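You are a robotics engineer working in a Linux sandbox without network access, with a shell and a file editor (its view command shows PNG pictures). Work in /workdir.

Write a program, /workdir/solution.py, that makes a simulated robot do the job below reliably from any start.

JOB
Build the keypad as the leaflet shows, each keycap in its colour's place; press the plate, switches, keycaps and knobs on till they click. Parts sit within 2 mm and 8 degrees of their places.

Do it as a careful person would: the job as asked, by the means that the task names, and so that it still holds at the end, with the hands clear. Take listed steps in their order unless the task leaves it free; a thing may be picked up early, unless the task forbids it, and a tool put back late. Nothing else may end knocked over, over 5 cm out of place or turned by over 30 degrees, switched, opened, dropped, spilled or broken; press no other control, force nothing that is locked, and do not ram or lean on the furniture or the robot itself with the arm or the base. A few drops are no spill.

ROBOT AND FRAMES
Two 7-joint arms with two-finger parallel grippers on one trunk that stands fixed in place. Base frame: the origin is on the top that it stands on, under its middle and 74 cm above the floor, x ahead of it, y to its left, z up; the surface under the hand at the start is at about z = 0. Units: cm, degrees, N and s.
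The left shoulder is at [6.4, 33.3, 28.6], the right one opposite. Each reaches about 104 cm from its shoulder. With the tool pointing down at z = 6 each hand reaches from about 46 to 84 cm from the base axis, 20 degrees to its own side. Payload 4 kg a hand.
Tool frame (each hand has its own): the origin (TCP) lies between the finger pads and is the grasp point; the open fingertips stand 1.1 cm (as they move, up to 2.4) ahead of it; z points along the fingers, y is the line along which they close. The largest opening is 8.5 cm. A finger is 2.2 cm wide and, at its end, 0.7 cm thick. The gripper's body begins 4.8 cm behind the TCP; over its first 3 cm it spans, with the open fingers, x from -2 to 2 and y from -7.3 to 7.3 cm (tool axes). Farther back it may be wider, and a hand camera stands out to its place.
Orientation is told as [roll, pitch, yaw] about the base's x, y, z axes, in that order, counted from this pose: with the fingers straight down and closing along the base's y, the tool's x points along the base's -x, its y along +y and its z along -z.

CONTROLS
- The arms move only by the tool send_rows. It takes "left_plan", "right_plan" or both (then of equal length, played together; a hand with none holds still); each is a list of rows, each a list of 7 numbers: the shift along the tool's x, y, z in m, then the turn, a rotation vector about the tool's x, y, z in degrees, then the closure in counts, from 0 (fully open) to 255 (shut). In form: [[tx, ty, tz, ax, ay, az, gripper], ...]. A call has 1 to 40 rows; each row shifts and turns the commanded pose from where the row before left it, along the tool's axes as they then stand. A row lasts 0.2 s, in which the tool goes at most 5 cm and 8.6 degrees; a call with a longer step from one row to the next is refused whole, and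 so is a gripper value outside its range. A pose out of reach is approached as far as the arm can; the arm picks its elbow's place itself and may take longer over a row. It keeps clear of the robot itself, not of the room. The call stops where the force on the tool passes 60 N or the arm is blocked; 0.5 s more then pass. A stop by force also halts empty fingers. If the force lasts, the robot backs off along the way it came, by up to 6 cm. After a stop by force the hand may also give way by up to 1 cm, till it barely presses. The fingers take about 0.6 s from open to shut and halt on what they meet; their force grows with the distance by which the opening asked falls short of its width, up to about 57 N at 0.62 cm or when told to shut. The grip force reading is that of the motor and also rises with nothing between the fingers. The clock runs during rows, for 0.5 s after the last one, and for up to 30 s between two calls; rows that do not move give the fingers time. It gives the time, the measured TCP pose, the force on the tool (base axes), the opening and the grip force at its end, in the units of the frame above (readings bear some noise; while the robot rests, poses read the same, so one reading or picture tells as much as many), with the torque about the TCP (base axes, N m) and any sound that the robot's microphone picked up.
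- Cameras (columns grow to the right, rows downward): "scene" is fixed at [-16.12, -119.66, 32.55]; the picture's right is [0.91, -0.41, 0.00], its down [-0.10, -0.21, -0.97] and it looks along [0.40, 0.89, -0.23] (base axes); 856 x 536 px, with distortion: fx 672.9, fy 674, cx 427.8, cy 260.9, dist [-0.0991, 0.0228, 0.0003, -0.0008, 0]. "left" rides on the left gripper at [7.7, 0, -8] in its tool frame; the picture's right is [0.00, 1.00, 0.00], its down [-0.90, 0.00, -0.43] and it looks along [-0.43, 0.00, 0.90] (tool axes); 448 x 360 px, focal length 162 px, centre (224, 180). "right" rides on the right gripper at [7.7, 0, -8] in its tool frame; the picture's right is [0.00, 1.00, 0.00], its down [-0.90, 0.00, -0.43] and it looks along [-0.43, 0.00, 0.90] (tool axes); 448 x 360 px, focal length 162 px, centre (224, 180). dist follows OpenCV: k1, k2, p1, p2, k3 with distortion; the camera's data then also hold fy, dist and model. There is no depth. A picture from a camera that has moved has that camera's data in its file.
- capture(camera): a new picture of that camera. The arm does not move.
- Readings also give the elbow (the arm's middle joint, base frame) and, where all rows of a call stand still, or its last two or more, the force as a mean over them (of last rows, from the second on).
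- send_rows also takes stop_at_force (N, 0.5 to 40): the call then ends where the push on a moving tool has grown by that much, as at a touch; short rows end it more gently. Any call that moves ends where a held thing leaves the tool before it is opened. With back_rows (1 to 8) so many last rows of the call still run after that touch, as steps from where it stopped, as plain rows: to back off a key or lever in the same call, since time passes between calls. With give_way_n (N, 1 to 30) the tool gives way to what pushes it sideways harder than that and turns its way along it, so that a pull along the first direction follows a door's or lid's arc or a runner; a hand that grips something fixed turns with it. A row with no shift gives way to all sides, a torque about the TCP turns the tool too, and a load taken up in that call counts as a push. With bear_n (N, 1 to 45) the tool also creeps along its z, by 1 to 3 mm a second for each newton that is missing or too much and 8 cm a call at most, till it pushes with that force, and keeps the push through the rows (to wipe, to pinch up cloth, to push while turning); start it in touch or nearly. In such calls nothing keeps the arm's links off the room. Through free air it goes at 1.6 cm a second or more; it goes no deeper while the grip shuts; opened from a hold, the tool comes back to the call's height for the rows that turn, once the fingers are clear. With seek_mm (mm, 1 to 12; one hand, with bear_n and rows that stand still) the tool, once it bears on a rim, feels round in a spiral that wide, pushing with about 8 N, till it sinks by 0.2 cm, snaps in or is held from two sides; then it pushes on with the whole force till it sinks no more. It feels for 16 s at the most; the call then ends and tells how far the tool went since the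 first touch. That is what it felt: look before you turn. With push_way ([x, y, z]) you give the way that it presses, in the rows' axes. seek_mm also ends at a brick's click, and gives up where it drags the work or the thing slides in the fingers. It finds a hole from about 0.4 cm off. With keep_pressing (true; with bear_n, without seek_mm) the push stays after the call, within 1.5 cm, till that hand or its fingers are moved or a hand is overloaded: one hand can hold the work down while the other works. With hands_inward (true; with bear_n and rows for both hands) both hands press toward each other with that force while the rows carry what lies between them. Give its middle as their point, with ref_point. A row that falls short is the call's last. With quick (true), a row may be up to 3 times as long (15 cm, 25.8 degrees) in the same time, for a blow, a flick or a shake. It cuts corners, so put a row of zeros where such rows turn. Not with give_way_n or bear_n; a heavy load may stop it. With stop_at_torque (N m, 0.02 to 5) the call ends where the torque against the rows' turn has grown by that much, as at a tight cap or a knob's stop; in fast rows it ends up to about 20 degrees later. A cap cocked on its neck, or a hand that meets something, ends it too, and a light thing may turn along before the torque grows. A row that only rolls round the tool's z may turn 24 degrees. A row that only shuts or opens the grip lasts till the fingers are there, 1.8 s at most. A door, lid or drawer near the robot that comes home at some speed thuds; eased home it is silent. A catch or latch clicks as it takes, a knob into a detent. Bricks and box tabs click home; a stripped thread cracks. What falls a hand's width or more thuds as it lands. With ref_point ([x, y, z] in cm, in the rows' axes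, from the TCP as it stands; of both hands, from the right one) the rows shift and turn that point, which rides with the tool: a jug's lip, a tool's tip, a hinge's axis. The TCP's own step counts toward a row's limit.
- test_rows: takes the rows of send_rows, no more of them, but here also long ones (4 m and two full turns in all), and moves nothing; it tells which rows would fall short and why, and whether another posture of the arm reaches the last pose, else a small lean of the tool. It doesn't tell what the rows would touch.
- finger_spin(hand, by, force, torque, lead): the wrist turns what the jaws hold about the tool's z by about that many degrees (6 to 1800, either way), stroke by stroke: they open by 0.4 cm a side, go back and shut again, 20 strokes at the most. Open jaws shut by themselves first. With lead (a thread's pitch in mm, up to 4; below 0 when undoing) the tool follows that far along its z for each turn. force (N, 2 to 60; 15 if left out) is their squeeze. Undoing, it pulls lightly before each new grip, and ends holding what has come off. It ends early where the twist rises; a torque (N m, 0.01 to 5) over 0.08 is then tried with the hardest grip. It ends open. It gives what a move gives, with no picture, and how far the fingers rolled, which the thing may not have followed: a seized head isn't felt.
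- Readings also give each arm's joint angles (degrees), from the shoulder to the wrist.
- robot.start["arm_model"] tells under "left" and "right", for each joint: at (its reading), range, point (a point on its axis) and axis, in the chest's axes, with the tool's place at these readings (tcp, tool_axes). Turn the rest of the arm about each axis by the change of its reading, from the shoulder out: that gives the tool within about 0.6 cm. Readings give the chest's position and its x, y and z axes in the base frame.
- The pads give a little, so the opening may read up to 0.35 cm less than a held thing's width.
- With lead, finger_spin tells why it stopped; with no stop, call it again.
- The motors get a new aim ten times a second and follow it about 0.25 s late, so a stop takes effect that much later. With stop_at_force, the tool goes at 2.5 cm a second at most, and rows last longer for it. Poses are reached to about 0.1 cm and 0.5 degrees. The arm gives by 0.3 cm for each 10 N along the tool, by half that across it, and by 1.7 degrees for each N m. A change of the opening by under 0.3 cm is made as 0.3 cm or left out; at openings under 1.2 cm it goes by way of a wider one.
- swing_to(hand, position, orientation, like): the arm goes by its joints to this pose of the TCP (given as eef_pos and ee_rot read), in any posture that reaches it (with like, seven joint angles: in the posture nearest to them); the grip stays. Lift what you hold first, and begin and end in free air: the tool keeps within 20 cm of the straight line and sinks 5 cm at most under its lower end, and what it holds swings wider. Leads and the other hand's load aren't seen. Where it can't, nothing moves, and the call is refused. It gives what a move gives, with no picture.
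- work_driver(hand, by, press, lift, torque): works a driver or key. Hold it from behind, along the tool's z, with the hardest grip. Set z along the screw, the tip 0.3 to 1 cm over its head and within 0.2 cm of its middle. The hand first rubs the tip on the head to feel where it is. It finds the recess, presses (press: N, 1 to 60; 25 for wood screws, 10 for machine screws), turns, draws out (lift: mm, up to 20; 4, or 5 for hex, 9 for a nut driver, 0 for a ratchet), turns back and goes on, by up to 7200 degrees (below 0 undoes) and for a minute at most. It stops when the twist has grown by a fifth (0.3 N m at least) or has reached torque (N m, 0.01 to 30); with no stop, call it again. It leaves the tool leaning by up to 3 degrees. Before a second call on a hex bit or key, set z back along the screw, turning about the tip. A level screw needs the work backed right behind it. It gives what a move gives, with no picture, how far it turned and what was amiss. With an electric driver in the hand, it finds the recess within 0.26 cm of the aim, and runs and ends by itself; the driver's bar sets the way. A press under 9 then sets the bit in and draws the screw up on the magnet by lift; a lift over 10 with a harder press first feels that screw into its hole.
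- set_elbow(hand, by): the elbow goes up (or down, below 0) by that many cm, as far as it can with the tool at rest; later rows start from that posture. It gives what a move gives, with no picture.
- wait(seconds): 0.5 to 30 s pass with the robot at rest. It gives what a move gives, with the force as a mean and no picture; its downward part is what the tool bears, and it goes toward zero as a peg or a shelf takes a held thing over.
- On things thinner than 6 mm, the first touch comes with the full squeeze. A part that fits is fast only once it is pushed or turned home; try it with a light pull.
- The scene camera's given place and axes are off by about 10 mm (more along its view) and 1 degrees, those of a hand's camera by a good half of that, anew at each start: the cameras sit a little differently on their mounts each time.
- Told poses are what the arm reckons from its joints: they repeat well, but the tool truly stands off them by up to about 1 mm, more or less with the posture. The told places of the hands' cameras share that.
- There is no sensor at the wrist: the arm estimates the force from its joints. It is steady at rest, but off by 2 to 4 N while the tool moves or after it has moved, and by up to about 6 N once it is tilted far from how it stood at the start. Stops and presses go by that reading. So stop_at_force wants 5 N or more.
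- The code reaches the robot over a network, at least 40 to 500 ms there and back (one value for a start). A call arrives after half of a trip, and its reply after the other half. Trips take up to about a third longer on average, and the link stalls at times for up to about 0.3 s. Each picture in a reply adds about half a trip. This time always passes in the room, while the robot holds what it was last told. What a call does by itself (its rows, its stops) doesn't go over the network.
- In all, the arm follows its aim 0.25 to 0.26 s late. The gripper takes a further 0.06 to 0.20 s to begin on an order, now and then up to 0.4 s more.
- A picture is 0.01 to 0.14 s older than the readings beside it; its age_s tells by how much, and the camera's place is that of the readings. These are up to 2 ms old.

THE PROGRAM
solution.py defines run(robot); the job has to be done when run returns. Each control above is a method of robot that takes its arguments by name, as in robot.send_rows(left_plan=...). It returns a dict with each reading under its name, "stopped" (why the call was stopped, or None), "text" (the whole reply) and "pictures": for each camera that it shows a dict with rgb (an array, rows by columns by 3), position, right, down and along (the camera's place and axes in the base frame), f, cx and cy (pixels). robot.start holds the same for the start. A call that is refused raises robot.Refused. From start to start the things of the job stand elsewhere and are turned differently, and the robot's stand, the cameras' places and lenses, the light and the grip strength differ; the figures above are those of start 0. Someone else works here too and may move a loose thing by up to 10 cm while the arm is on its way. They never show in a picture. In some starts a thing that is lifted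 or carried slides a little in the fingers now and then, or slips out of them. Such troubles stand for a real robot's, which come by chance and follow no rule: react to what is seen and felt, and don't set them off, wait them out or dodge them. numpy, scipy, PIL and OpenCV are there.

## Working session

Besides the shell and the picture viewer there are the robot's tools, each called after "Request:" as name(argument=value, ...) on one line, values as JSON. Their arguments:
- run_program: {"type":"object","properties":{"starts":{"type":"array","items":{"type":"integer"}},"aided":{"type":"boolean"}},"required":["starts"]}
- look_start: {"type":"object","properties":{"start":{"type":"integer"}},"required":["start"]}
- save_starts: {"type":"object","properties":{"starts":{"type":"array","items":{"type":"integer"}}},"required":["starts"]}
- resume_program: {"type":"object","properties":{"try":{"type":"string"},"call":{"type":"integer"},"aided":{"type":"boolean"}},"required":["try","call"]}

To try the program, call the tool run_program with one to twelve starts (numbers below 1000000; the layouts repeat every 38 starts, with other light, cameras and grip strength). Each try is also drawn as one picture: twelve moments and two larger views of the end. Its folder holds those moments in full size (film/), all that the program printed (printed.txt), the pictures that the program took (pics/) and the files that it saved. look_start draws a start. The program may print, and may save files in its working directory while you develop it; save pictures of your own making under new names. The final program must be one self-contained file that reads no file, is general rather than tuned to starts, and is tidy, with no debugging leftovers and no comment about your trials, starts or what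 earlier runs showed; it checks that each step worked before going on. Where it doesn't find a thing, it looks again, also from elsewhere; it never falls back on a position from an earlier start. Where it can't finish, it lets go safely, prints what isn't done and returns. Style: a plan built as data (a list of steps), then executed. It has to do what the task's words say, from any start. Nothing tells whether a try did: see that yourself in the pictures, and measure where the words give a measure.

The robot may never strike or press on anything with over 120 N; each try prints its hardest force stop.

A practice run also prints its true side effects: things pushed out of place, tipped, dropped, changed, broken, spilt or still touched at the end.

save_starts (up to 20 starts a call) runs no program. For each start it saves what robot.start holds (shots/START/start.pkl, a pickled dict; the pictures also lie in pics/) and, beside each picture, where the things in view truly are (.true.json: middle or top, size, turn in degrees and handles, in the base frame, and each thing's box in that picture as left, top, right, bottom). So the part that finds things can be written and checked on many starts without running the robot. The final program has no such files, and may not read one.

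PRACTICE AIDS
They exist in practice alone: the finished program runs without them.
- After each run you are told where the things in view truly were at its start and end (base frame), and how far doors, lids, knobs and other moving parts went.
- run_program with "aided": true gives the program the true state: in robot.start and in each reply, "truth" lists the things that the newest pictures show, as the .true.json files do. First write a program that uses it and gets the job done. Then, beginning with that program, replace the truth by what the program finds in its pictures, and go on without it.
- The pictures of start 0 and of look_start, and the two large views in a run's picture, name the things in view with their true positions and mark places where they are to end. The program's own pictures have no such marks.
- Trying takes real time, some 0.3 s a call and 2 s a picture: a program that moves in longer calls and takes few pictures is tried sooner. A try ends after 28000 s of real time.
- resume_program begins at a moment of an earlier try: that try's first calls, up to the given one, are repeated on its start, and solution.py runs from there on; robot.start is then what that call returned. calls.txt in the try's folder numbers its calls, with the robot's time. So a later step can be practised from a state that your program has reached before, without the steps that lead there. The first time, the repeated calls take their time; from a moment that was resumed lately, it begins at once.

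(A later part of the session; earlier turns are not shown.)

Request:
run_program(starts=[18,20,33,22,24,26,27,28,29,30], aided=true)

```text
start 18: the program ran to its end; ended at 2108 s after 961 calls; force stops 0; side effects: none; picture: runs/029_start18/film.png
truly, at the start (base frame, cm): keypad circuit board middle [31.3, -30.4, 3.5], turned -90.0 degrees; switch plate middle [31.3, -55.6, 2.5], turned -90.0 degrees; key switch middle [21.2, -14.2, 1.9], turned 88.0 degrees; key switch middle [16.2, -30.5, 1.9], turned -46.0 degrees; key switch middle [24.3, -58.9, 1.9], turned -109.0 degrees; key switch middle [21.7, -8.7, 0.9], turned -14.0 degrees; key switch middle [34.9, -9.7, 0.9], turned 133.0 degrees; key switch middle [18.0, -12.3, 1.9], turned 51.0 degrees; square keycap middle [28.0, -52.6, 1.6], turned 152.0 degrees; square keycap middle [21.3, -62.9, 1.6], turned -123.0 degrees; square keycap middle [23.6, -74.8, 1.6], turned -99.0 degrees; square keycap middle [13.6, -53.2, 0.6], turned -179.0 degrees; square keycap middle [34.0, -77.5, 0.6], turned -71.0 degrees; encoder knob middle [36.3, -16.6, 1.0], turned 89.0 degrees; encoder knob middle [28.4, -74.5, 1.9], turned 173.0 degrees; badge tin middle [27.0, -3.0, 0.9], turned -100.0 degrees
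truly, at the end (base frame, cm): keypad circuit board middle [21.7, -43.1, 3.5], turned -90.0 degrees; switch plate middle [21.7, -43.1, 2.6], turned -90.0 degrees; key switch middle [21.7, -37.9, 3.0], turned 0.0 degrees; square keycap middle [21.7, -37.9, 4.1], turned 0.0 degrees; square keycap middle [21.7, -40.0, 4.1], turned -180.0 degrees; square keycap middle [21.7, -42.1, 4.1], turned 90.0 degrees; square keycap middle [21.7, -44.2, 4.1], turned 90.0 degrees; square keycap middle [21.7, -46.3, 4.1], turned 0.0 degrees; square keycap middle [21.7, -48.4, 4.1], turned 90.0 degrees; encoder knob middle [21.7, -51.3, 4.4], turned 110.0 degrees; encoder knob middle [21.7, -34.9, 4.4], turned 83.0 degrees; address label middle [19.8, -85.5, 7.5], turned -90.0 degrees; lead plug middle [16.4, 13.6, 0.7], turned -90.0 degrees; label feeder middle [24.6, -85.5, 3.8], turned -90.0 degrees; badge tin middle [27.0, -3.0, 0.9], turned -100.0 degrees; dice pack middle [19.0, -3.0, 0.9], turned -86.0 degrees
green keycap at +5.2: the keycap doesn't go in
red keycap at +1.1: the keycap doesn't click
red keycap at +1.1: the keycap doesn't click
knob at -8.2: the fingers meet something by the knob
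the keypad is built
calls 952 shots 157 sim 2108 cpu 254 real 3757

start 20: the program ran to its end; ended at 1884 s after 648 calls; force stops 0; side effects: none; picture: runs/029_start20/film.png
truly, at the start (base frame, cm): keypad circuit board middle [31.3, -30.4, 3.5], turned -90.0 degrees; switch plate middle [31.3, -55.6, 2.5], turned -90.0 degrees; key switch middle [11.9, -38.3, 0.7], turned 168.0 degrees; key switch middle [17.1, -46.2, 1.9], turned 135.0 degrees; key switch middle [12.4, -29.8, 0.7], turned -126.0 degrees; key switch middle [20.3, -27.2, 1.8], turned -25.0 degrees; key switch middle [22.8, -7.6, 0.9], turned 69.0 degrees; square keycap middle [34.9, -71.5, 1.6], turned 119.0 degrees; square keycap middle [22.7, -69.1, 1.6], turned -143.0 degrees; square keycap middle [31.0, -72.7, 1.6], turned -76.0 degrees; square keycap middle [14.8, -71.3, 0.6], turned 83.0 degrees; square keycap middle [29.3, -41.9, 1.6], turned 14.0 degrees; square keycap middle [38.2, -67.0, 0.6], turned -117.0 degrees; encoder knob middle [21.1, -14.8, 1.9], turned 136.0 degrees; encoder knob middle [26.1, -73.6, 1.9], turned 98.0 degrees; address label middle [19.8, -85.5, 7.5], turned -90.0 degrees
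truly, at the end (base frame, cm): keypad circuit board middle [21.7, -43.1, 3.5], turned -90.0 degrees; switch plate middle [21.7, -43.1, 2.6], turned -90.0 degrees; key switch middle [21.7, -46.2, 3.0], turned -90.0 degrees; key switch middle [21.7, -44.1, 3.0], turned 90.0 degrees; key switch middle [21.7, -42.0, 3.0], turned 180.0 degrees; key switch middle [11.2, -30.6, 0.7], turned -147.0 degrees; key switch middle [21.7, -39.9, 3.0], turned -90.0 degrees; key switch middle [21.7, -37.8, 3.0], turned 0.0 degrees; square keycap middle [34.9, -71.5, 1.6], turned 119.0 degrees; square keycap middle [22.7, -69.1, 1.6], turned -143.0 degrees; square keycap middle [31.0, -72.7, 1.6], turned -76.0 degrees; square keycap middle [14.8, -71.3, 0.6], turned 83.0 degrees; square keycap middle [29.3, -41.9, 1.6], turned 14.0 degrees; square keycap middle [38.2, -67.0, 0.6], turned -117.0 degrees; encoder knob middle [21.1, -14.8, 1.9], turned 136.0 degrees; encoder knob middle [26.1, -73.6, 1.9], turned 98.0 degrees
switch at -3.2: it slips out of the fingers
switch at -5.2: no hand gets at the switch
switch at -5.2: no hand gets at the switch
switch at -5.2: no hand gets at the switch
switch at -5.2: no hand gets at the switch
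switch at -5.2: no hand gets at the switch
switch at -5.2: no hand gets at the switch
switch at -5.2: no hand gets at the switch
switch at -5.2: no hand gets at the switch
switch at -5.2: no hand gets at the switch
switch at -5.2: no hand gets at the switch
switch at -5.2: no hand gets at the switch
switch at -5.2: no hand gets at the switch
the switch at -5.2 can't be fitted
not done: switch at -5.2, green keycap at +5.2, yellow keycap at +3.2, red keycap at +1.1, blue keycap at -1.1, purple keycap at -3.2, orange keycap at -5.2, knob at +8.2, knob at -8.2
calls 646 shots 154 sim 1884 cpu 490 real 2936

start 33: the program ran to its end; ended at 1878 s after 860 calls; force stops 0; side effects: none; picture: runs/029_start33/film.png
truly, at the start (base frame, cm): keypad circuit board middle [31.3, -25.4, 3.5], turned -90.0 degrees; switch plate middle [31.3, -50.6, 2.5], turned -90.0 degrees; key switch middle [36.1, -7.6, 0.8], turned -105.0 degrees; key switch middle [30.4, -9.5, 1.9], turned -130.0 degrees; key switch middle [14.9, -3.0, 0.9], turned 135.0 degrees; key switch middle [23.1, -7.9, 1.9], turned -157.0 degrees; key switch middle [27.6, -2.8, 0.9], turned -28.0 degrees; key switch middle [22.1, -4.1, 0.9], turned -163.0 degrees; square keycap middle [15.2, -72.5, 0.6], turned -20.0 degrees; square keycap middle [23.8, -60.9, 1.6], turned 156.0 degrees; square keycap middle [24.6, -71.5, 0.9], turned -166.0 degrees; square keycap middle [28.0, -32.7, 1.6], turned -43.0 degrees; square keycap middle [27.0, -72.2, 0.6], turned 174.0 degrees; square keycap middle [24.4, -65.3, 1.6], turned -91.0 degrees; encoder knob middle [18.1, -24.3, 1.9], turned 116.0 degrees; encoder knob middle [31.5, -71.3, 1.0], turned 179.0 degrees
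truly, at the end (base frame, cm): keypad circuit board middle [21.7, -38.1, 3.5], turned -90.0 degrees; switch plate middle [21.6, -38.1, 2.6], turned -90.0 degrees; key switch middle [21.6, -41.2, 3.0], turned -180.0 degrees; key switch middle [21.6, -39.1, 3.0], turned 0.0 degrees; key switch middle [21.6, -37.0, 3.0], turned 90.0 degrees; key switch middle [21.6, -43.3, 3.0], turned 0.0 degrees; square keycap middle [21.6, -32.8, 4.1], turned -90.0 degrees; square keycap middle [21.6, -34.9, 4.1], turned 180.0 degrees; square keycap middle [21.6, -37.0, 4.1], turned -179.0 degrees; square keycap middle [21.6, -39.1, 4.1], turned 1.0 degrees; square keycap middle [21.6, -41.2, 4.1], turned -180.0 degrees; square keycap middle [21.6, -43.3, 4.1], turned -90.0 degrees; encoder knob middle [21.6, -29.9, 4.4], turned 116.0 degrees; encoder knob middle [21.7, -46.3, 4.4], turned -10.0 degrees; address label middle [19.8, -80.5, 7.5], turned -90.0 degrees; label feeder middle [24.6, -80.5, 3.8], turned -90.0 degrees
the keypad is built
calls 856 shots 139 sim 1878 cpu 280 real 3346

start 22: the program ran to its end; ended at 1601 s after 784 calls; force stops 0; side effects: none; picture: runs/029_start22/film.png
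truly, at the start (base frame, cm): keypad circuit board middle [31.3, -30.4, 3.5], turned -90.0 degrees; switch plate middle [31.3, -55.6, 2.5], turned -90.0 degrees; key switch middle [20.6, -8.1, 0.9], turned -46.0 degrees; key switch middle [26.6, -41.0, 1.9], turned -176.0 degrees; key switch middle [17.2, -8.0, 0.9], turned -107.0 degrees; key switch middle [26.9, -11.3, 1.9], turned -49.0 degrees; key switch middle [33.2, -9.5, 0.9], turned 8.0 degrees; key switch middle [24.3, -29.2, 1.9], turned -169.0 degrees; square keycap middle [22.2, -77.0, 0.6], turned -21.0 degrees; square keycap middle [13.2, -44.0, 0.6], turned -88.0 degrees; square keycap middle [17.6, -73.2, 1.6], turned 12.0 degrees; square keycap middle [15.1, -64.9, 0.6], turned 91.0 degrees; square keycap middle [26.7, -35.3, 1.6], turned -42.0 degrees; square keycap middle [27.5, -44.4, 1.6], turned 111.0 degrees; encoder knob middle [36.2, -17.1, 1.2], turned 93.0 degrees; encoder knob middle [26.9, -70.3, 1.9], turned 82.0 degrees
truly, at the end (base frame, cm): keypad circuit board middle [21.8, -43.1, 3.5], turned -90.0 degrees; switch plate middle [21.8, -43.1, 2.6], turned -90.0 degrees; key switch middle [21.8, -48.3, 3.0], turned -180.0 degrees; square keycap middle [21.8, -37.8, 4.1], turned -180.0 degrees; square keycap middle [21.8, -39.9, 4.1], turned -91.0 degrees; square keycap middle [21.8, -42.0, 4.1], turned -90.0 degrees; square keycap middle [21.8, -44.1, 4.1], turned 0.0 degrees; square keycap middle [21.8, -46.2, 4.1], turned -90.0 degrees; square keycap middle [21.8, -48.3, 4.1], turned 89.0 degrees; encoder knob middle [21.8, -34.9, 4.4], turned -17.0 degrees; encoder knob middle [21.8, -51.3, 4.4], turned 169.0 degrees; address label middle [19.8, -85.5, 7.5], turned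 -90.0 degrees; label feeder middle [24.6, -85.5, 3.8], turned -90.0 degrees; badge tin middle [27.0, -3.0, 0.9], turned -100.0 degrees; dice pack middle [19.0, -3.0, 0.9], turned -86.0 degrees; keypad case middle [21.8, -43.1, 1.9], turned -90.0 degrees
the keypad is built
calls 781 shots 118 sim 1601 cpu 184 real 3153

start 24: the program ran to its end; ended at 1573 s after 761 calls; force stops 0; side effects: none; picture: runs/029_start24/film.png
truly, at the start (base frame, cm): keypad circuit board middle [31.3, -30.4, 3.5], turned -90.0 degrees; switch plate middle [31.3, -55.6, 2.5], turned -90.0 degrees; key switch middle [33.5, -16.4, 1.9], turned 113.0 degrees; key switch middle [28.5, -11.3, 1.9], turned -31.0 degrees; key switch middle [11.4, -48.9, 0.8], turned -84.0 degrees; key switch middle [17.5, -28.9, 1.9], turned -48.0 degrees; key switch middle [26.5, -29.4, 1.9], turned -165.0 degrees; key switch middle [35.7, -10.1, 0.9], turned -9.0 degrees; square keycap middle [16.1, -51.1, 1.6], turned 100.0 degrees; square keycap middle [31.3, -40.8, 1.6], turned -81.0 degrees; square keycap middle [22.8, -66.3, 1.6], turned -89.0 degrees; square keycap middle [31.2, -74.2, 1.6], turned 92.0 degrees; square keycap middle [14.5, -53.3, 0.9], turned -116.0 degrees; square keycap middle [22.9, -58.8, 1.6], turned 8.0 degrees; encoder knob middle [18.2, -9.1, 0.9], turned -94.0 degrees; encoder knob middle [17.4, -64.1, 1.9], turned 50.0 degrees
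truly, at the end (base frame, cm): keypad circuit board middle [21.8, -43.0, 3.5], turned -90.0 degrees; switch plate middle [21.8, -43.0, 2.6], turned -90.0 degrees; key switch middle [21.8, -41.9, 3.0], turned 0.0 degrees; key switch middle [21.8, -39.8, 3.0], turned -90.0 degrees; key switch middle [21.8, -48.2, 3.0], turned 0.0 degrees; key switch middle [21.8, -44.0, 3.0], turned 0.0 degrees; key switch middle [21.8, -46.1, 3.0], turned 90.0 degrees; key switch middle [21.8, -37.7, 3.0], turned -180.0 degrees; square keycap middle [21.8, -37.7, 4.1], turned 90.0 degrees; square keycap middle [21.8, -39.8, 4.1], turned -90.0 degrees; square keycap middle [21.8, -41.9, 4.1], turned 0.0 degrees; square keycap middle [21.8, -44.0, 4.1], turned 90.0 degrees; square keycap middle [21.8, -46.1, 4.1], turned -90.0 degrees; square keycap middle [21.8, -48.2, 4.1], turned 89.0 degrees; encoder knob middle [21.7, -34.8, 4.4], turned 114.0 degrees; encoder knob middle [21.8, -51.2, 4.4], turned 134.0 degrees
switch at +3.2: the switch isn't where it should be
the keypad is built
calls 755 shots 122 sim 1573 cpu 202 real 2933

start 26: the program ran to its end; ended at 1649 s after 795 calls; force stops 0; side effects: none; picture: runs/029_start26/film.png
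truly, at the start (base frame, cm): keypad circuit board middle [31.3, -30.4, 3.5], turned -90.0 degrees; switch plate middle [31.3, -55.6, 2.5], turned -90.0 degrees; key switch middle [22.3, -27.4, 1.7], turned 121.0 degrees; key switch middle [14.1, -29.3, 0.7], turned -86.0 degrees; key switch middle [26.4, -32.4, 1.9], turned -90.0 degrees; key switch middle [18.3, -12.5, 1.9], turned -93.0 degrees; key switch middle [17.3, -20.3, 1.9], turned -150.0 degrees; key switch middle [19.4, -7.5, 0.9], turned 123.0 degrees; square keycap middle [28.6, -70.0, 1.6], turned -62.0 degrees; square keycap middle [31.3, -43.5, 1.6], turned -20.0 degrees; square keycap middle [15.4, -56.5, 1.2], turned 120.0 degrees; square keycap middle [16.4, -68.0, 1.6], turned -37.0 degrees; square keycap middle [26.3, -52.2, 1.6], turned 96.0 degrees; square keycap middle [36.2, -70.6, 0.6], turned -87.0 degrees; encoder knob middle [22.8, -22.8, 1.9], turned 119.0 degrees; encoder knob middle [23.1, -76.5, 1.0], turned 179.0 degrees
truly, at the end (base frame, cm): keypad circuit board middle [21.7, -43.0, 3.5], turned -90.0 degrees; switch plate middle [21.7, -43.0, 2.6], turned -90.0 degrees; key switch middle [21.7, -48.2, 3.0], turned -180.0 degrees; key switch middle [21.7, -46.1, 3.0], turned -180.0 degrees; key switch middle [21.7, -44.0, 3.0], turned -180.0 degrees; key switch middle [21.7, -39.8, 3.0], turned -180.0 degrees; key switch middle [21.7, -41.9, 3.0], turned 0.0 degrees; key switch middle [21.7, -37.7, 3.0], turned -90.0 degrees; square keycap middle [21.7, -37.7, 4.1], turned 0.0 degrees; square keycap middle [21.7, -39.8, 4.1], turned 0.0 degrees; square keycap middle [21.7, -41.9, 4.1], turned 89.0 degrees; square keycap middle [21.7, -44.0, 4.1], turned 0.0 degrees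; square keycap middle [21.7, -46.1, 4.1], turned 0.0 degrees; square keycap middle [21.7, -48.2, 4.1], turned 0.0 degrees; encoder knob middle [21.7, -34.8, 4.4], turned 73.0 degrees; encoder knob middle [21.7, -51.2, 4.4], turned 176.0 degrees
orange keycap at -5.2: it slips out of the fingers
the keypad is built
calls 791 shots 119 sim 1649 cpu 206 real 3143

start 27: the program ran to its end; ended at 1483 s after 721 calls; force stops 0; side effects: none; picture: runs/029_start27/film.png
truly, at the start (base frame, cm): keypad circuit board middle [31.3, -30.4, 3.5], turned -90.0 degrees; switch plate middle [31.3, -55.6, 2.5], turned -90.0 degrees; key switch middle [15.0, -26.3, 0.9], turned 89.0 degrees; key switch middle [19.3, -8.5, 0.9], turned 80.0 degrees; key switch middle [16.9, -20.3, 1.7], turned 162.0 degrees; key switch middle [22.8, -8.4, 0.9], turned 11.0 degrees; key switch middle [24.2, -12.2, 1.9], turned 67.0 degrees; key switch middle [26.6, -42.2, 1.9], turned 108.0 degrees; square keycap middle [33.9, -72.0, 1.6], turned -111.0 degrees; square keycap middle [15.7, -78.1, 0.6], turned -8.0 degrees; square keycap middle [20.0, -69.6, 1.6], turned 167.0 degrees; square keycap middle [25.6, -65.9, 1.6], turned 27.0 degrees; square keycap middle [27.3, -56.6, 1.6], turned 116.0 degrees; square keycap middle [17.9, -61.7, 1.6], turned -94.0 degrees; encoder knob middle [29.7, -12.4, 1.9], turned 97.0 degrees; encoder knob middle [20.7, -76.1, 0.9], turned -33.0 degrees
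truly, at the end (base frame, cm): keypad circuit board middle [21.6, -43.1, 3.5], turned -90.0 degrees; switch plate middle [21.7, -43.1, 2.6], turned -90.0 degrees; key switch middle [21.7, -44.2, 3.0], turned 180.0 degrees; key switch middle [21.7, -40.0, 3.0], turned -90.0 degrees; key switch middle [21.7, -48.4, 3.0], turned 90.0 degrees; key switch middle [21.7, -37.9, 3.0], turned 180.0 degrees; key switch middle [21.7, -42.1, 3.0], turned -90.0 degrees; key switch middle [21.7, -46.3, 3.0], turned 0.0 degrees; square keycap middle [21.7, -37.9, 4.1], turned 0.0 degrees; square keycap middle [21.7, -40.0, 4.1], turned 90.0 degrees; square keycap middle [21.7, -42.1, 4.1], turned 1.0 degrees; square keycap middle [21.7, -44.2, 4.1], turned 90.0 degrees; square keycap middle [21.7, -46.3, 4.1], turned 90.0 degrees; square keycap middle [21.7, -48.4, 4.1], turned 0.0 degrees; encoder knob middle [21.7, -34.9, 4.4], turned 109.0 degrees; encoder knob middle [21.6, -51.3, 4.4], turned 143.0 degrees
the keypad is built
calls 719 shots 106 sim 1482 cpu 168 real 3015

start 28: the program ran to its end; ended at 1809 s after 846 calls; force stops 0; side effects: none; picture: runs/029_start28/film.png
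truly, at the start (base frame, cm): keypad circuit board middle [31.3, -30.4, 3.5], turned -90.0 degrees; switch plate middle [31.3, -55.6, 2.5], turned -90.0 degrees; key switch middle [14.8, -18.3, 0.9], turned -46.0 degrees; key switch middle [18.0, -13.9, 1.9], turned -8.0 degrees; key switch middle [12.9, -34.5, 0.8], turned -25.0 degrees; key switch middle [31.6, -16.4, 1.9], turned 39.0 degrees; key switch middle [22.5, -13.0, 1.9], turned -176.0 degrees; key switch middle [23.0, -7.7, 0.8], turned -153.0 degrees; square keycap middle [15.0, -65.9, 1.0], turned -90.0 degrees; square keycap middle [27.2, -66.4, 1.6], turned -100.0 degrees; square keycap middle [14.8, -46.0, 1.0], turned 52.0 degrees; square keycap middle [28.0, -40.0, 1.6], turned -137.0 degrees; square keycap middle [16.9, -76.6, 0.6], turned -118.0 degrees; encoder knob middle [18.5, -29.0, 1.9], turned 60.0 degrees; encoder knob middle [18.1, -56.8, 1.9], turned -116.0 degrees; badge tin middle [27.0, -3.0, 0.9], turned -100.0 degrees
truly, at the end (base frame, cm): keypad circuit board middle [21.7, -43.0, 3.5], turned -90.0 degrees; switch plate middle [21.7, -43.0, 2.6], turned -90.0 degrees; key switch middle [21.7, -48.2, 3.0], turned 0.0 degrees; key switch middle [21.7, -39.8, 3.0], turned -90.0 degrees; key switch middle [21.7, -44.0, 3.0], turned 90.0 degrees; key switch middle [21.7, -41.9, 3.0], turned 0.0 degrees; key switch middle [21.7, -46.1, 3.0], turned 90.0 degrees; square keycap middle [21.7, -37.7, 4.1], turned -179.0 degrees; square keycap middle [21.7, -39.8, 4.1], turned -92.0 degrees; square keycap middle [21.7, -41.9, 4.1], turned -1.0 degrees; square keycap middle [21.7, -44.0, 4.1], turned 180.0 degrees; square keycap middle [21.7, -46.1, 4.1], turned 180.0 degrees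; square keycap middle [21.7, -48.2, 4.1], turned 91.0 degrees; encoder knob middle [21.7, -34.8, 4.4], turned -37.0 degrees; encoder knob middle [21.7, -51.2, 4.4], turned -55.0 degrees; address label middle [19.8, -85.5, 7.5], turned -90.0 degrees
switch at -1.1: it slips out of the fingers
the keypad is built
calls 837 shots 129 sim 1809 cpu 233 real 3364

start 29: the program ran to its end; ended at 1778 s after 769 calls; force stops 0; side effects: none; picture: runs/029_start29/film.png
truly, at the start (base frame, cm): keypad circuit board middle [31.3, -30.4, 3.5], turned -90.0 degrees; switch plate middle [31.3, -55.6, 2.5], turned -90.0 degrees; key switch middle [22.2, -11.9, 1.9], turned -9.0 degrees; key switch middle [16.7, -27.3, 1.9], turned -145.0 degrees; key switch middle [16.3, -49.6, 1.9], turned -52.0 degrees; key switch middle [13.1, -13.8, 0.7], turned 6.0 degrees; key switch middle [26.6, -17.4, 1.7], turned -105.0 degrees; key switch middle [17.6, -6.9, 0.7], turned 101.0 degrees; square keycap middle [18.0, -68.9, 1.6], turned 44.0 degrees; square keycap middle [30.1, -76.8, 0.9], turned -69.0 degrees; square keycap middle [34.8, -71.9, 1.6], turned 91.0 degrees; square keycap middle [19.4, -74.2, 1.6], turned 119.0 degrees; square keycap middle [24.4, -76.9, 0.6], turned 117.0 degrees; square keycap middle [31.1, -68.0, 1.6], turned 130.0 degrees; encoder knob middle [14.6, -18.9, 1.0], turned 91.0 degrees; encoder knob middle [23.2, -60.5, 1.9], turned -2.0 degrees
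truly, at the end (base frame, cm): keypad circuit board middle [21.7, -43.1, 3.5], turned -90.0 degrees; switch plate middle [21.7, -43.1, 2.6], turned -90.0 degrees; square keycap middle [21.7, -37.8, 4.1], turned 90.0 degrees; square keycap middle [21.7, -39.9, 4.1], turned -180.0 degrees; square keycap middle [21.7, -42.0, 4.1], turned 90.0 degrees; square keycap middle [21.7, -44.1, 4.1], turned 90.0 degrees; square keycap middle [21.7, -46.2, 4.1], turned -90.0 degrees; square keycap middle [21.7, -48.3, 4.1], turned -180.0 degrees; encoder knob middle [21.7, -51.3, 4.4], turned 32.0 degrees; encoder knob middle [21.7, -34.9, 4.4], turned 118.0 degrees; address label middle [19.8, -85.5, 7.5], turned -90.0 degrees; label feeder middle [24.6, -85.5, 3.8], turned -90.0 degrees; badge tin middle [27.0, -3.0, 0.9], turned -100.0 degrees; dice pack middle [19.0, -3.0, 0.9], turned -86.0 degrees; keypad case middle [21.7, -43.1, 1.9], turned -90.0 degrees; motor lead middle [4.1, 17.3, 0.3]
the keypad is built
calls 765 shots 118 sim 1778 cpu 213 real 3261

start 30: the program ran to its end; ended at 1472 s after 673 calls; force stops 0; side effects: none; picture: runs/029_start30/film.png
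truly, at the start (base frame, cm): keypad circuit board middle [31.3, -30.4, 3.5], turned -90.0 degrees; switch plate middle [31.3, -55.6, 2.5], turned -90.0 degrees; key switch middle [29.8, -9.8, 0.9], turned 161.0 degrees; key switch middle [23.4, -13.1, 1.9], turned -6.0 degrees; key switch middle [25.8, -25.6, 1.9], turned 82.0 degrees; key switch middle [27.0, -16.1, 1.9], turned -52.0 degrees; key switch middle [25.4, -29.1, 1.9], turned 90.0 degrees; square keycap middle [28.4, -34.6, 1.6], turned -133.0 degrees; square keycap middle [19.5, -56.7, 1.6], turned -36.0 degrees; square keycap middle [19.7, -74.0, 1.6], turned -117.0 degrees; square keycap middle [32.5, -43.8, 1.6], turned 48.0 degrees; square keycap middle [19.3, -67.9, 1.6], turned 0.0 degrees; square keycap middle [27.0, -53.7, 1.6], turned 22.0 degrees; encoder knob middle [35.2, -8.4, 0.9], turned 168.0 degrees; encoder knob middle [14.8, -62.2, 0.9], turned 28.0 degrees; keypad leaflet middle [45.0, -43.0, 13.3], turned -90.0 degrees
truly, at the end (base frame, cm): keypad circuit board middle [21.7, -43.0, 3.5], turned -90.0 degrees; switch plate middle [21.7, -43.1, 2.6], turned -90.0 degrees; key switch middle [21.7, -37.8, 3.0], turned 0.0 degrees; key switch middle [21.7, -39.9, 3.0], turned -90.0 degrees; key switch middle [21.7, -46.2, 3.0], turned -90.0 degrees; key switch middle [21.7, -44.1, 3.0], turned 90.0 degrees; key switch middle [21.7, -48.3, 3.0], turned 0.0 degrees; key switch middle [21.7, -42.0, 3.0], turned 0.0 degrees; square keycap middle [21.7, -37.8, 4.1], turned -179.0 degrees; square keycap middle [21.7, -39.9, 4.1], turned 0.0 degrees; square keycap middle [21.7, -42.0, 4.1], turned 90.0 degrees; square keycap middle [21.7, -44.1, 4.1], turned 90.0 degrees; square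 keycap middle [21.7, -46.2, 4.1], turned -1.0 degrees; square keycap middle [21.7, -48.3, 4.1], turned 90.0 degrees; encoder knob middle [21.7, -34.8, 4.4], turned -85.0 degrees; encoder knob middle [21.7, -51.2, 4.4], turned -60.0 degrees
the keypad is built
calls 668 shots 103 sim 1472 cpu 156 real 2835
```

```bash
cd /workdir; ./lgs 029_start20 'switch at -3.2' 125 175 | grep -v "bear =\|route = carry"
```

```text
 351 756.5 fit =========== switch at -3.2
 356 764.4 detour = 4 
 365 779.9 inspect = True left [12.42 -29.92 0.78] t106 y56 err [0.02 -0.12 0.08] t107 y-126.0 (5s)
 365 779.9 take left* open 2.8 [13.58 -29.25 2.81] y30 l-25 s0 -> [30.01 -29.25 3.91] y90 l-25 s0 release 106 rest 106
 370 797.1 measure = [12.47 -29.81 0.77] t106 y56 err [0.07 -0.02 0.07] t107 y-126.0 | moved [0.05 0.1 -0.01 0.38 -0.14 0.72] | gains [3.7 1.5] 
 372 801.7 feel = False off [0.03 -0. -0.06] F [-0.5 -1.1 -0.6] w 2.85 
 376 805.7 ! send_rows stopped in row 2 (left hand): the held thing left the tool; the commanded pose is now the measured one
 376 805.7 TROUBLE in take it slips out of the fingers 
 376 805.7 recover 
 382 813.3 detour = 3 
 387 821.4 inspect = True left [11.78 -30.37 0.76] t107 y48 err [-0.02 -0.07 0.06] t107 y-131.0 
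 387 821.4 take left* open 2.5 [13.45 -29.92 2.82] y15 l-25 s-0 -> [30.01 -28.85 3.92] y90 l-25 s-0 release 107 rest 107
 392 843.8 measure = [11.85 -30.3 0.75] t106 y51 err [0.05 0. 0.05] t107 y-131.0 | moved [0.07 0.07 -0.01 -1. -0.49 3.17] | gains [4.2 1.5] 
 394 848.3 feel = False off [-0.02 0. 0.01] F [-1.6 -1.1 -0.8] w 2.50 
 398 853.5 take = opening 1.01 
 398 853.5 lay_down [30.01 -30.58 1.86]
 402 862.1 feel = False off [-0.02 0.07 -0.01] F [0.7 -0.8 0.5] w 1.01 
 415 905.1 search_round search [30.01 -30.58 1.76]
 425 941.6 take_stock = kn[21 -15 1] purple[29 -42 1] kn[26 -74 2] red[31 -73 0] sw[12 -38 117] green[35 -72 1] orange[38 -67 178] blue[15 -71 4] yellow[23 -69 2] sw[11 -31 11
 425 941.6 inspect = False left [30.01 -30.58 1.76] t107 y123 err [8.31 7.22 -1.24] t0 y0.0 (28s)
 425 941.6 detour = 3 
 430 968.5 detour = 3 
 434 975.3 inspect = True left [11.26 -30.61 0.74] t116 y33 err [0.06 -0.02 0.04] t118 y-147.0 
 436 986.2 detour = 3 
 441 998.0 inspect = True left [11.88 -38.35 0.76] t119 y79 err [-0.02 -0.05 0.06] t118 y168.0 
 441 998.0 take right open 2.6 [13.45 -38.6 2.75] y-13 l-39 s2 -> [27.52 -25.43 3.75] y-90 l40 s0 release 40 rest 31
 447 1024.5 measure = [11.82 -38.34 0.77] t118 y173 err [-0.08 -0.04 0.07] t118 y168.0 | moved [-0.06 0.01 0.01 0.26 -0.73 1.73] | gains [4.5 0.9] 
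 449 1029.0 feel = False off [-0. 0.04 -0.08] F [-0.5 -1.6 -0.7] w 2.65 
 451 1031.8 take = opening 1.56 
 451 1031.8 lay_down [27.52 -27.08 1.81]
 452 1032.9 ! REFUSED swing_to it found no way there; nothing moved
 456 1046.1 feel = False off [0.02 0.01 -0. ] F [0. -1. 0.6] w 1.56 
 465 1059.9 inspect = True right [27.54 -26.96 1.79] t30 y-0 err [-0.06 0.04 -0. ] t31 y-90.0 
 465 1059.9 take left open 2.6 [27.53 -28.01 3.84] y-90 l-10 s0 -> [21.77 -45.98 5.27] y-90 l20 s0 SEAT
 468 1073.4 detour = 3 
 473 1084.6 measure = [27.65 -27.02 1.79] t30 y-90 err [0.05 -0.02 -0.01] t31 y-90.0 | moved [0.11 -0.06 -0. -0.52 -0.28 0.03] | gains [2.6 1.2] 
 475 1088.3 feel = False off [-0.03 -0.02 -0.03] F [-0.7 -1.8 0.6] w 2.65 
 477 1090.7 take = opening 1.56 
 479 1093.0 measure = [26.23 -46.11 6.54] t1 y-90 err [0.03 -0.01 -0.06] t1 y-91.0 | moved [0.02 0.02 0.05 0.78 -0.05 0.28] | gains [2. 1.1] 
 479 1093.0 sight_keypad = [21.77 -43. 1.07] y-0.04 match 1.00 
 482 1099.4 feel = False off [-0.02 -0.04 0.24] F [0.5 -0.6 2. ] w 1.56 
 486 1102.8 sight_keypad = [21.77 -43. 1.03] y-0.10 match 1.00 
 486 1102.8 measure = [21.72 -46.19 3.24] t5 y-89 err [0.02 0.01 0.04] t0 y-91.0 | moved [-0.04 -0.04 -0.01 0.34 4.82 1.42] | gains [1.4 2.1] 
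 486 1102.8 press_with_fingertips 
 490 1108.9 feel = False off [0.04 0.01 0.18] F [-0.5 -1.2 3. ] w 0.00 
 491 1110.7 ! send_rows heard: snap
 493 1113.8 fit =========== switch at -5.2
 498 1120.0 detour = 3 
 503 1127.8 detour = 4 
 508 1137.5 inspect = True left [11.23 -30.6 0.75] t117 y34 err [0.03 -0.01 0.05] t118 y-147.0 (6s)
 513 1154.1 inspect = True left [21.13 -14.88 1.85] t0 y2 err [0.03 -0.08 -0.06] t0 y136.0 
 518 1170.9 inspect = True right [26.1 -73.63 1.85] t0 y-163 err [-0. -0.03 -0.06] t0 y98.0 
 526 1184.5 inspect = True right [26.17 -73.82 3.26] t66 y174 err [0.07 -0.23 1.35] t0 y98.0 (8s)
 526 1184.5 detour = 4 
 537 1213.7 inspect = False right [26.48 -5.58 1.65] t0 y0 (13s)
 547 1236.3 inspect = False right [21.23 -7.82 2.65] t0 y0 (11s)
 547 1236.3 detour = 3 
 552 1258.0 detour = 3 
 558 1281.2 inspect = False right [35.18 -67.84 3.25] t0 y0 (13s)
 567 1326.4 inspect = False right [16.18 -68.07 2.15] t0 y0 (12s)
 575 1345.6 inspect = False right [30.93 -69.83 2.65] t0 y0 (10s)
 575 1345.6 dislodge 
 575 1345.6 dislodge = False [11.23 -30.6 0.75] 
 575 1345.6 TROUBLE in advance no hand gets at the switch 
 575 1345.6 recover 
 575 1345.6 detour = 4 
 585 1392.9 inspect = True right [11.18 -30.56 0.74] t117 y34 err [-0.02 0.04 0.04] t118 y-147.0 (7s)
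 585 1392.9 dislodge 
 585 1392.9 dislodge = False [11.18 -30.56 0.74] 
 585 1392.9 TROUBLE in advance no hand gets at the switch 
 585 1392.9 recover 
 591 1439.5 inspect = True right [11.13 -30.55 0.74] t116 y34 err [-0.06 0.05 0.04] t118 y-147.0 (5s)
 591 1439.5 dislodge 
 591 1439.5 dislodge = False [11.13 -30.55 0.74] 
 591 1439.5 TROUBLE in advance no hand gets at the switch 
 591 1439.5 recover 
 597 1486.7 inspect = True right [11.12 -30.55 0.73] t116 y33 err [-0.08 0.05 0.03] t118 y-147.0 (5s)
 597 1486.7 dislodge 
 597 1486.7 dislodge = False [11.12 -30.55 0.73] 
 597 1486.7 TROUBLE in advance no hand gets at the switch 
 597 1486.7 recover 
 603 1533.5 inspect = True right [11.14 -30.55 0.75] t115 y32 err [-0.06 0.05 0.05] t118 y-147.0 (5s)
 603 1533.5 dislodge 
 603 1533.5 dislodge = False [11.14 -30.55 0.75] 
 603 1533.5 TROUBLE in advance no hand gets at the switch 
 603 1533.5 recover 
 609 1581.3 inspect = True right [11.12 -30.54 0.74] t115 y35 err [-0.08 0.05 0.04] t118 y-147.0 (6s)
 609 1581.3 dislodge 
 609 1581.3 dislodge = False [11.12 -30.54 0.74] 
 609 1581.3 TROUBLE in advance no hand gets at the switch 
 609 1581.3 recover 
 615 1628.3 inspect = True right [11.12 -30.54 0.74] t116 y34 err [-0.08 0.06 0.03] t118 y-147.0 (5s)
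 615 1628.3 dislodge 
 615 1628.3 dislodge = False [11.12 -30.54 0.74] 
 615 1628.3 TROUBLE in advance no hand gets at the switch 
 615 1628.3 recover 
```

```bash
cd /workdir && ./lgs 029_start18 'green keycap' 135 165 | grep -v "route = carry"
```

```text
 328 691.2 fit =========== green keycap at +5.2
 336 704.6 inspect = True right [28.01 -52.64 1.55] t0 y-27 err [0.01 -0.04 -0.06] t0 y152.0 
 336 704.6 take right open 2.9 [27.73 -53.2 3.76] y63 l30 s0 -> [21.69 -38.45 6.29] y90 l30 s0 SEAT
 341 719.2 measure = [28.03 -52.66 1.55] t0 y62 err [0.03 -0.06 -0.06] t0 y152.0 | moved [0.02 -0.01 0. -0.13 0.11 -1.39] | gains [2.8 2.9] 
 343 723.5 feel = False off [0.03 -0.02 -0.05] F [1.3 -0.8 1.5] w 2.79 
 345 726.7 take = opening 1.80 
 347 728.6 measure = [26.15 -37.81 6.04] t1 y90 err [-0.05 -0.01 0.13] t1 y180.0 | moved [-0.03 0. -0.01 -0.48 -0.39 0.04] | gains [1.6 2.1] 
 347 728.6 sight_keypad = [21.71 -43.09 1.02] y0.07 match 0.98 
 350 734.2 feel = True off [0. -0.02 0.38] F [1.1 -0.5 4.5] w 1.80 
 351 740.8 ! send_rows stopped in row 6 (right hand): it sank and bears again, or is held from two sides; the commanded pose is now t the right tool went since the f
 351 740.8 bear = 10 {'seek_mm': 3} tip [21.61 -37.35 4.51] F [2. 0.6 3.8] w 1.80 
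 352 742.1 TROUBLE in insert the keycap doesn't go in 
 352 742.1 recover 
 354 744.4 lay_down [28.01 -52.64 1.55]
 357 750.1 feel = True off [-0.02 -0.05 0.18] F [1.6 -0.5 2.7] w 1.80 
 366 762.5 inspect = True right [28.04 -52.68 1.55] t0 y154 err [0.04 0.02 -0.06] t0 y153.0 
 366 762.5 take right open 2.9 [28.31 -52.13 3.76] y-116 l30 s0 -> [21.7 -38.45 6.29] y90 l30 s0 SEAT
 371 785.8 measure = [28.03 -52.68 1.55] t0 y-117 err [0.03 0.02 -0.06] t0 y153.0 | moved [-0.01 0.01 0. -0.31 -0.21 -1.05] | gains [3.2 2.8] 
 373 790.0 feel = False off [-0.02 -0.02 -0.02] F [0.5 1.1 0.1] w 2.84 
 375 792.7 take = opening 1.80 
 376 794.2 ! REFUSED swing_to it found no way there; nothing moved
 376 794.2 ! REFUSED swing_to it found no way there; nothing moved
 378 803.8 ! REFUSED swing_to it found no way there; nothing moved
 382 814.5 measure = [26.18 -37.83 6.11] t1 y90 err [-0.02 -0.03 -0. ] t0 y0.0 | moved [-0.01 -0.04 0.05 -1.22 0.07 0.25] | gains [1.3 2.2] 
 382 814.5 sight_keypad = [21.69 -43.13 1.04] y0.16 match 1.00 
 385 821.0 feel = True off [0. -0.01 0.22] F [0.9 -1.3 4.4] w 1.80 
 387 824.0 bear = 10 {} tip [21.68 -37.22 4.32] F [1.3 -1.3 9.6] w 1.80 
 388 825.9 bear = 16 {} tip [21.68 -37.22 4.31] F [1.7 -1.6 15.8] w 1.80 
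 389 827.8 bear = 5.266666666666667 {} tip [21.68 -37.23 4.33] F [0.8 -1.4 6. ] w 1.80 
 390 829.7 bear = 2.0 {} tip [21.68 -37.22 4.48] F [1.7 -0.5 2.9] w 1.80 
 394 833.3 sight_keypad = [21.71 -43.09 1.02] y0.15 match 0.99 
 394 833.3 measure = [21.68 -37.89 4.12] t2 y90 err [-0.02 -0.09 -0.09] t0 y0.0 | moved [0.01 -0.01 0. 2.29 -0.53 -0.1 ] | gains [4. 3.] 
 394 833.3 press_with_fingertips 
 398 839.5 feel = True off [0.02 -0.03 0.54] F [1.1 -1.5 4. ] w 0.00 
 399 841.4 bear = 10 {} tip [21.72 -37.14 5.25] F [1.6 -1.7 10. ] w 0.00 
 400 843.4 bear = 16 {} tip [21.71 -37.17 5.22] F [1.8 -2. 15.5] w 0.00 
 401 845.3 ! send_rows heard: snap
 401 845.3 bear = 23 {} tip [21.7 -37.16 5.11] F [1.8 -1.3 23.1] w 0.00 
 402 847.2 bear = 7.7 {} tip [21.72 -37.16 5.16] F [1. -1.3 7.4] w 0.00 
 403 849.1 bear = 2.466666666666667 {} tip [21.67 -37.06 5.15] F [1.5 -0.6 2.7] w 0.00 
 404 850.4 fit =========== yellow keycap at +3.2
 411 859.9 inspect = True right [21.28 -62.95 1.55] t0 y147 err [-0.02 -0.05 -0.06] t0 y-123.0 
 411 859.9 take right open 2.9 [21.64 -63.18 3.81] y147 l25 s0 -> [21.7 -40.37 6.34] y90 l25 s0 SEAT
 416 884.3 measure = [21.3 -62.95 1.55] t0 y147 err [-0. -0.05 -0.06] t0 y-123.0 | moved [0.02 -0. 0. 0.12 0.29 0.83] | gains [3.3 3. ] 
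 418 888.6 feel = False off [0.02 -0.03 0.04] F [-0.1 -0.3 0.6] w 2.84 
 420 891.4 take = opening 1.80 
 421 893.0 ! REFUSED swing_to it found no way there; nothing moved
 425 911.5 measure = [26.16 -39.93 6.04] t0 y90 err [-0.04 -0.03 -0.07] t0 y179.0 | moved [-0.01 0. -0.01 -0.17 -0.42 -0.39] | gains [1.2 2.4] 
 425 911.5 sight_keypad = [21.75 -43.12 1.03] y0.25 match 1.00 
 428 917.7 feel = True off [-0.04 -0.01 0.17] F [2.2 -0.5 1.5] w 1.80 
 430 920.7 bear = 10 {} tip [21.71 -39.4 4.31] F [2.1 -0.9 10.7] w 1.80 
 431 922.7 bear = 16 {} tip [21.69 -39.39 4.29] F [2.2 -1.1 17.3] w 1.80 
 432 924.6 bear = 5.766666666666667 {} tip [21.67 -39.39 4.32] F [2. -0.9 4.5] w 1.80 
 436 928.1 sight_keypad = [21.72 -43.12 1.02] y0.14 match 1.00 
 436 928.1 measure = [21.68 -40. 4.12] t1 y91 err [-0.02 -0.1 -0.09] t0 y-180.0 | moved [-0.05 -0.03 0.01 -0.88 1.1 0.53] | gains [2.7 2.9] 
 436 928.1 press_with_fingertips 
 440 934.3 feel = True off [0.03 -0.03 0.53] F [3. -0.6 4.3] w 0.00 
 441 936.2 bear = 10 {} tip [21.74 -39.25 5.17] F [3.2 -0.6 9.8] w 0.00 
 442 938.1 bear = 16 {} tip [21.74 -39.34 5.09] F [2.9 -1.7 15.5] w 0.00 
 443 940.0 bear = 23 {} tip [21.74 -39.33 5.04] F [2. -2.1 23.2] w 0.00 
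 444 942.0 bear = 31 {} tip [21.75 -39.31 5.03] F [2.8 -2. 29.9] w 0.00 
 445 943.9 ! send_rows heard: snap
 445 943.9 bear = 38 {} tip [21.76 -39.35 4.98] F [2.3 -2.4 39.5] w 0.00 
 446 945.8 bear = 13.166666666666666 {} tip [21.75 -39.25 5.03] F [2.1 -1.9 14.2] w 0.00 
 447 947.7 bear = 4.733333333333333 {} tip [21.76 -39.24 5.07] F [0.8 -1.2 4. ] w 0.00 
 448 949.0 fit =========== red keycap at +1.1
 455 971.7 inspect = True right [23.61 -74.86 1.55] t0 y-8 err [0.01 -0.06 -0.06] t0 y-99.0 
 455 971.7 take right open 2.9 [23.65 -74.53 3.79] y-98 l20 s0 -> [21.72 -42.4 6.32] y90 l20 s0 SEAT
 460 984.0 measure = [23.61 -74.82 1.55] t0 y-99 err [0.01 -0.02 -0.06] t0 y-99.0 | moved [-0. 0.03 0. 0.14 -0.01 -0.97] | gains [3.8 2.6] 
 462 988.3 feel = False off [-0.04 0.03 0.04] F [0.5 -0.3 -0.2] w 2.84 
 464 991.2 take = opening 1.80 
 468 1006.4 measure = [26.21 -42.06 6.15] t1 y91 err [0.01 0.04 0.04] t0 y91.0 | moved [-0.01 -0.02 0.04 0.61 0.32 0.57] | gains [1.9 2.4] 
 468 1006.4 sight_keypad = [21.69 -43.11 1.02] y0.10 match 1.00 
 471 1012.5 feel = True off [0.01 0.03 0.23] F [0.1 -0.6 2.9] w 1.80 
 473 1015.5 bear = 10 {} tip [21.73 -41.54 4.23] F [0.3 -0.4 9.2] w 1.80 
 474 1017.4 bear = 16 {} tip [21.72 -41.56 4.22] F [0.2 -0.4 15.5] w 1.80 
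 475 1019.3 bear = 5.166666666666667 {} tip [21.72 -41.56 4.23] F [0.3 -0.5 5.8] w 1.80 
 476 1021.2 bear = 2.0 {} tip [21.7 -41.53 4.29] F [0.4 -1.1 2.2] w 1.80 
 480 1024.8 sight_keypad = [21.7 -43.11 1. ] y0.13 match 1.00 
 480 1024.8 measure = [21.68 -42.06 4.1 ] t6 y90 err [-0.02 -0.06 -0.11] t0 y90.0 | moved [-0.02 0. -0. 5.64 0.12 0.2 ] | gains [2.5 2.9] 
 480 1024.8 press_with_fingertips 
 485 1033.0 feel = True off [0.02 0.01 0.53] F [1.1 -0.3 3.4] w 0.00 
 486 1034.9 bear = 10 {} tip [21.71 -41.28 5.09] F [1.5 -0.1 10. ] w 0.00 
 487 1036.9 bear = 16 {} tip [21.74 -41.3 5.04] F [1.5 -0.2 15.7] w 0.00 
 488 1038.8 bear = 23 {} tip [21.75 -41.4 4.95] F [1.6 -0.7 25. ] w 0.00 
 489 1040.7 bear = 31 {} tip [21.74 -41.4 4.94] F [1.9 -0.1 31.2] w 0.00 
 490 1042.6 bear = 38 {} tip [21.73 -41.39 4.93] F [2.1 0.1 37.9] w 0.00 
 491 1044.6 bear = 45 {} tip [21.73 -41.37 4.92] F [2.4 0.3 44.4] w 0.00 
 492 1046.5 bear = 14.799999999999999 {} tip [21.7 -41.35 5.03] F [1.7 -0.7 15.3] w 0.00 
 493 1048.4 bear = 5.1000000000000005 {} tip [21.7 -41.3 5.1] F [0.8 -0.3 5.5] w 0.00 
 494 1050.3 bear = 2.0 {} tip [21.7 -41.31 5.11] F [0.5 -0.8 1.2] w 0.00 
 500 1066.6 feel = True off [-0.01 0.01 0.52] F [0.3 -0.7 2.3] w 0.00 
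 501 1068.5 bear = 10 {} tip [21.69 -42.89 5.02] F [-0.4 3.3 9.9] w 0.00 
 502 1070.5 bear = 16 {} tip [21.71 -42.91 5.01] F [-1.1 6.5 15.7] w 0.00 
 503 1072.4 bear = 5.233333333333333 {} tip [21.7 -42.89 5.04] F [0.1 0.8 5.6] w 0.00 
 504 1074.3 bear = 2.0 {} tip [21.7 -42.87 5.05] F [0.6 -1.1 2. ] w 0.00 
 505 1075.6 TROUBLE in advance the keycap doesn't click 
 505 1075.6 recover 
 510 1083.0 inspect = True left [21.68 -41.94 4.27] t5 y2 err [-0.02 0.16 0.06] t0 y90.0 (4s)
 510 1083.0 press_with_fingertips 
 510 1083.0 detour = 3 
 517 1106.2 feel = True off [-0.01 -0.04 0.43] F [0.7 -1.5 2.1] w 0.00 
 518 1108.1 bear = 10 {} tip [21.72 -41.33 5.08] F [0. -1.5 10.6] w 0.00 
 519 1110.0 bear = 16 {} tip [21.74 -41.35 5.05] F [-0.2 -2.5 16. ] w 0.00 
 520 1111.9 bear = 23 {} tip [21.74 -41.45 4.95] F [0.6 -1.7 21.8] w 0.00 
 521 1113.9 bear = 31 {} tip [21.74 -41.43 4.92] F [-1.2 -3.1 31.6] w 0.00 
 522 1115.8 bear = 38 {} tip [21.75 -41.41 4.92] F [-1.6 -1.5 38.2] w 0.00 
 523 1117.7 bear = 45 {} tip [21.74 -41.4 4.91] F [1. 0.1 44.6] w 0.00 
 524 1119.7 bear = 14.866666666666667 {} tip [21.74 -41.41 5.03] F [-0.3 -1.1 14.8] w 0.00 
```

```bash
cd /workdir && ./lg 029_start18 525 640 150 | grep -v "route = carry\|bear = [0-9]*\.[0-9]"; grep -h -B1 "bear = " runs/029*/log.txt | grep -A1 snap | grep "bear =" | awk '{print $5}' | sort -n | uniq -c | tr '\n' ';'
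```

```text
 533 1142.3 feel = True off [0.06 -0.05 0.45] F [-1. -1. 2.5] w 0.00 
 534 1144.2 bear = 10 {} tip [21.76 -42.96 5.05] F [-1.8 3.2 10.1] w 0.00 
 535 1146.2 bear = 16 {} tip [21.77 -42.99 5.03] F [-2.4 6.3 15.8] w 0.00 
 537 1149.4 TROUBLE in advance the keycap doesn't click 
 537 1149.4 recover 
 542 1156.9 inspect = True left [21.71 -41.95 4.25] t2 y1 err [0.01 0.05 0.04] t0 y90.0 
 542 1156.9 take left open 2.9 [21.64 -41.51 5.93] y-90 l20 s-2 -> [21.7 -41.62 5.77] y-90 l20 s0 SEAT
 547 1172.4 measure = [21.67 -41.93 4.25] t2 y-90 err [-0.03 0.07 0.04] t0 y90.0 | moved [-0.05 0.03 0. -0.02 0.51 -1.19] | gains [4.4 2.9] 
 549 1176.4 feel = False off [-0.04 0.06 0.01] F [-0.8 -0.8 3.5] w 2.84 
 551 1179.3 take = opening 1.80 
 553 1180.6 measure = [26.19 -42.02 6.27] t2 y-91 err [-0.01 0.08 -0.04] t2 y90.0 | moved [0. -0.01 -0.05 1.69 0.78 -0.77] | gains [1.8 2.2] 
 553 1180.6 sight_keypad = [21.71 -43.01 1.06] y0.23 match 1.00 
 556 1186.9 feel = False off [0. -0.02 0.17] F [-1.5 0.5 5.7] w 1.80 
 558 1190.1 bear = 10 {} tip [21.71 -42.33 3.73] F [-2.1 3.6 10.4] w 1.80 
 559 1192.0 bear = 16 {} tip [21.72 -42.34 3.72] F [-2.9 7.3 16.4] w 1.80 
 565 1199.7 sight_keypad = [21.68 -43.04 1.04] y0.19 match 0.98 
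 565 1199.7 measure = [21.69 -41.94 4.14] t2 y-90 err [-0.01 0.16 -0.07] t0 y90.0 | moved [-0.02 0.02 0.01 -1.68 0.1 -0.47] | gains [4.1 3. ] 
 565 1199.7 press_with_fingertips 
 565 1199.7 detour = 3 
 571 1219.5 feel = True off [0.02 0.06 0.51] F [0.3 -0.6 1.9] w 0.00 
 572 1221.5 bear = 10 {} tip [21.71 -41.16 5.07] F [0.2 -0.7 11.4] w 0.00 
 573 1223.4 bear = 16 {} tip [21.73 -41.21 5.05] F [0.1 -0.8 15.3] w 0.00 
 574 1225.4 bear = 23 {} tip [21.7 -41.25 4.96] F [-0.4 -1.9 21.6] w 0.00 
 575 1227.3 ! send_rows heard: snap
 575 1227.3 bear = 31 {} tip [21.72 -41.18 4.9 ] F [0.7 -0.5 31.3] w 0.00 
 578 1232.5 fit =========== blue keycap at -1.1
 584 1240.4 inspect = True right [13.64 -53.22 0.54] t179 y1 err [0.04 -0.02 -0.05] t180 y-179.0 
 584 1240.4 take right open 2.9 [14.67 -53.24 2.88] y1 l-20 s-1 -> [30.45 -45.16 3.27] y90 l60 s0 release 100 rest 93
 587 1252.4 measure = [13.63 -53.24 0.54] t179 y180 err [0.03 -0.04 -0.05] t180 y-179.0 | moved [-0.01 -0.02 0. -0.36 0.29 -1.11] | gains [4.5 2.4] 
 589 1257.2 feel = False off [0.04 0.04 -0. ] F [0.1 1.1 0.4] w 2.84 
 591 1260.0 take = opening 1.80 
 591 1260.0 lay_down [30.45 -43.04 1.85]
 595 1274.4 feel = False off [-0. -0.03 0.03] F [1.1 -1.7 6.2] w 1.80 
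 606 1291.3 inspect = True right [30.5 -43.15 1.86] t93 y-180 err [0. -0.06 -0.04] t93 y-90.0 
 606 1291.3 take right open 2.9 [30.49 -42.71 3.66] y90 l2 s0 -> [30.45 -44.22 3.42] y90 l55 s0 release 40 rest 0
 609 1301.8 measure = [30.5 -43.17 1.86] t93 y-77 err [-0. -0.08 -0.04] t93 y-90.0 | moved [-0.01 -0.02 0. 0.32 -0.39 0.2 ] | gains [2.6 2.7] 
 611 1305.8 feel = False off [-0.02 -0. 0.04] F [1.2 -1. 2.4] w 2.88 
 613 1308.6 take = opening 1.80 
 613 1308.6 lay_down [30.45 -43.04 1.99]
 617 1317.9 feel = False off [0.01 -0.05 -0.01] F [1. -1.9 4.3] w 1.80 
 627 1335.8 inspect = True right [30.43 -43.62 1.55] t0 y-1 err [0.03 -0.02 -0.06] t0 y90.0 
 627 1335.8 take right open 2.9 [30.43 -43.96 3.79] y89 l20 s0 -> [21.69 -44.42 6.32] y90 l20 s0 SEAT
 632 1349.6 measure = [30.43 -43.62 1.55] t1 y89 err [0.03 -0.02 -0.06] t0 y90.0 | moved [0. 0. -0. 1.11 0.13 0.04] | gains [4.4 2.9] 
 634 1353.9 feel = False off [-0.01 -0.01 0.04] F [1.6 -1.2 3.1] w 2.88 
 636 1356.9 take = opening 1.80 
 638 1358.8 measure = [26.2 -44.08 6.02] t1 y91 err [0. 0.02 0.01] t2 y90.0 | moved [-0. 0.02 -0.05 -0.72 0.35 0.46] | gains [1.7 2.2] 
 638 1358.8 sight_keypad = [21.71 -43.13 1.02] y0.08 match 1.00 
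     61 10;      1 14.933333333333332;     21 16;     28 23;     15 31;     11 38;      3 45;
```

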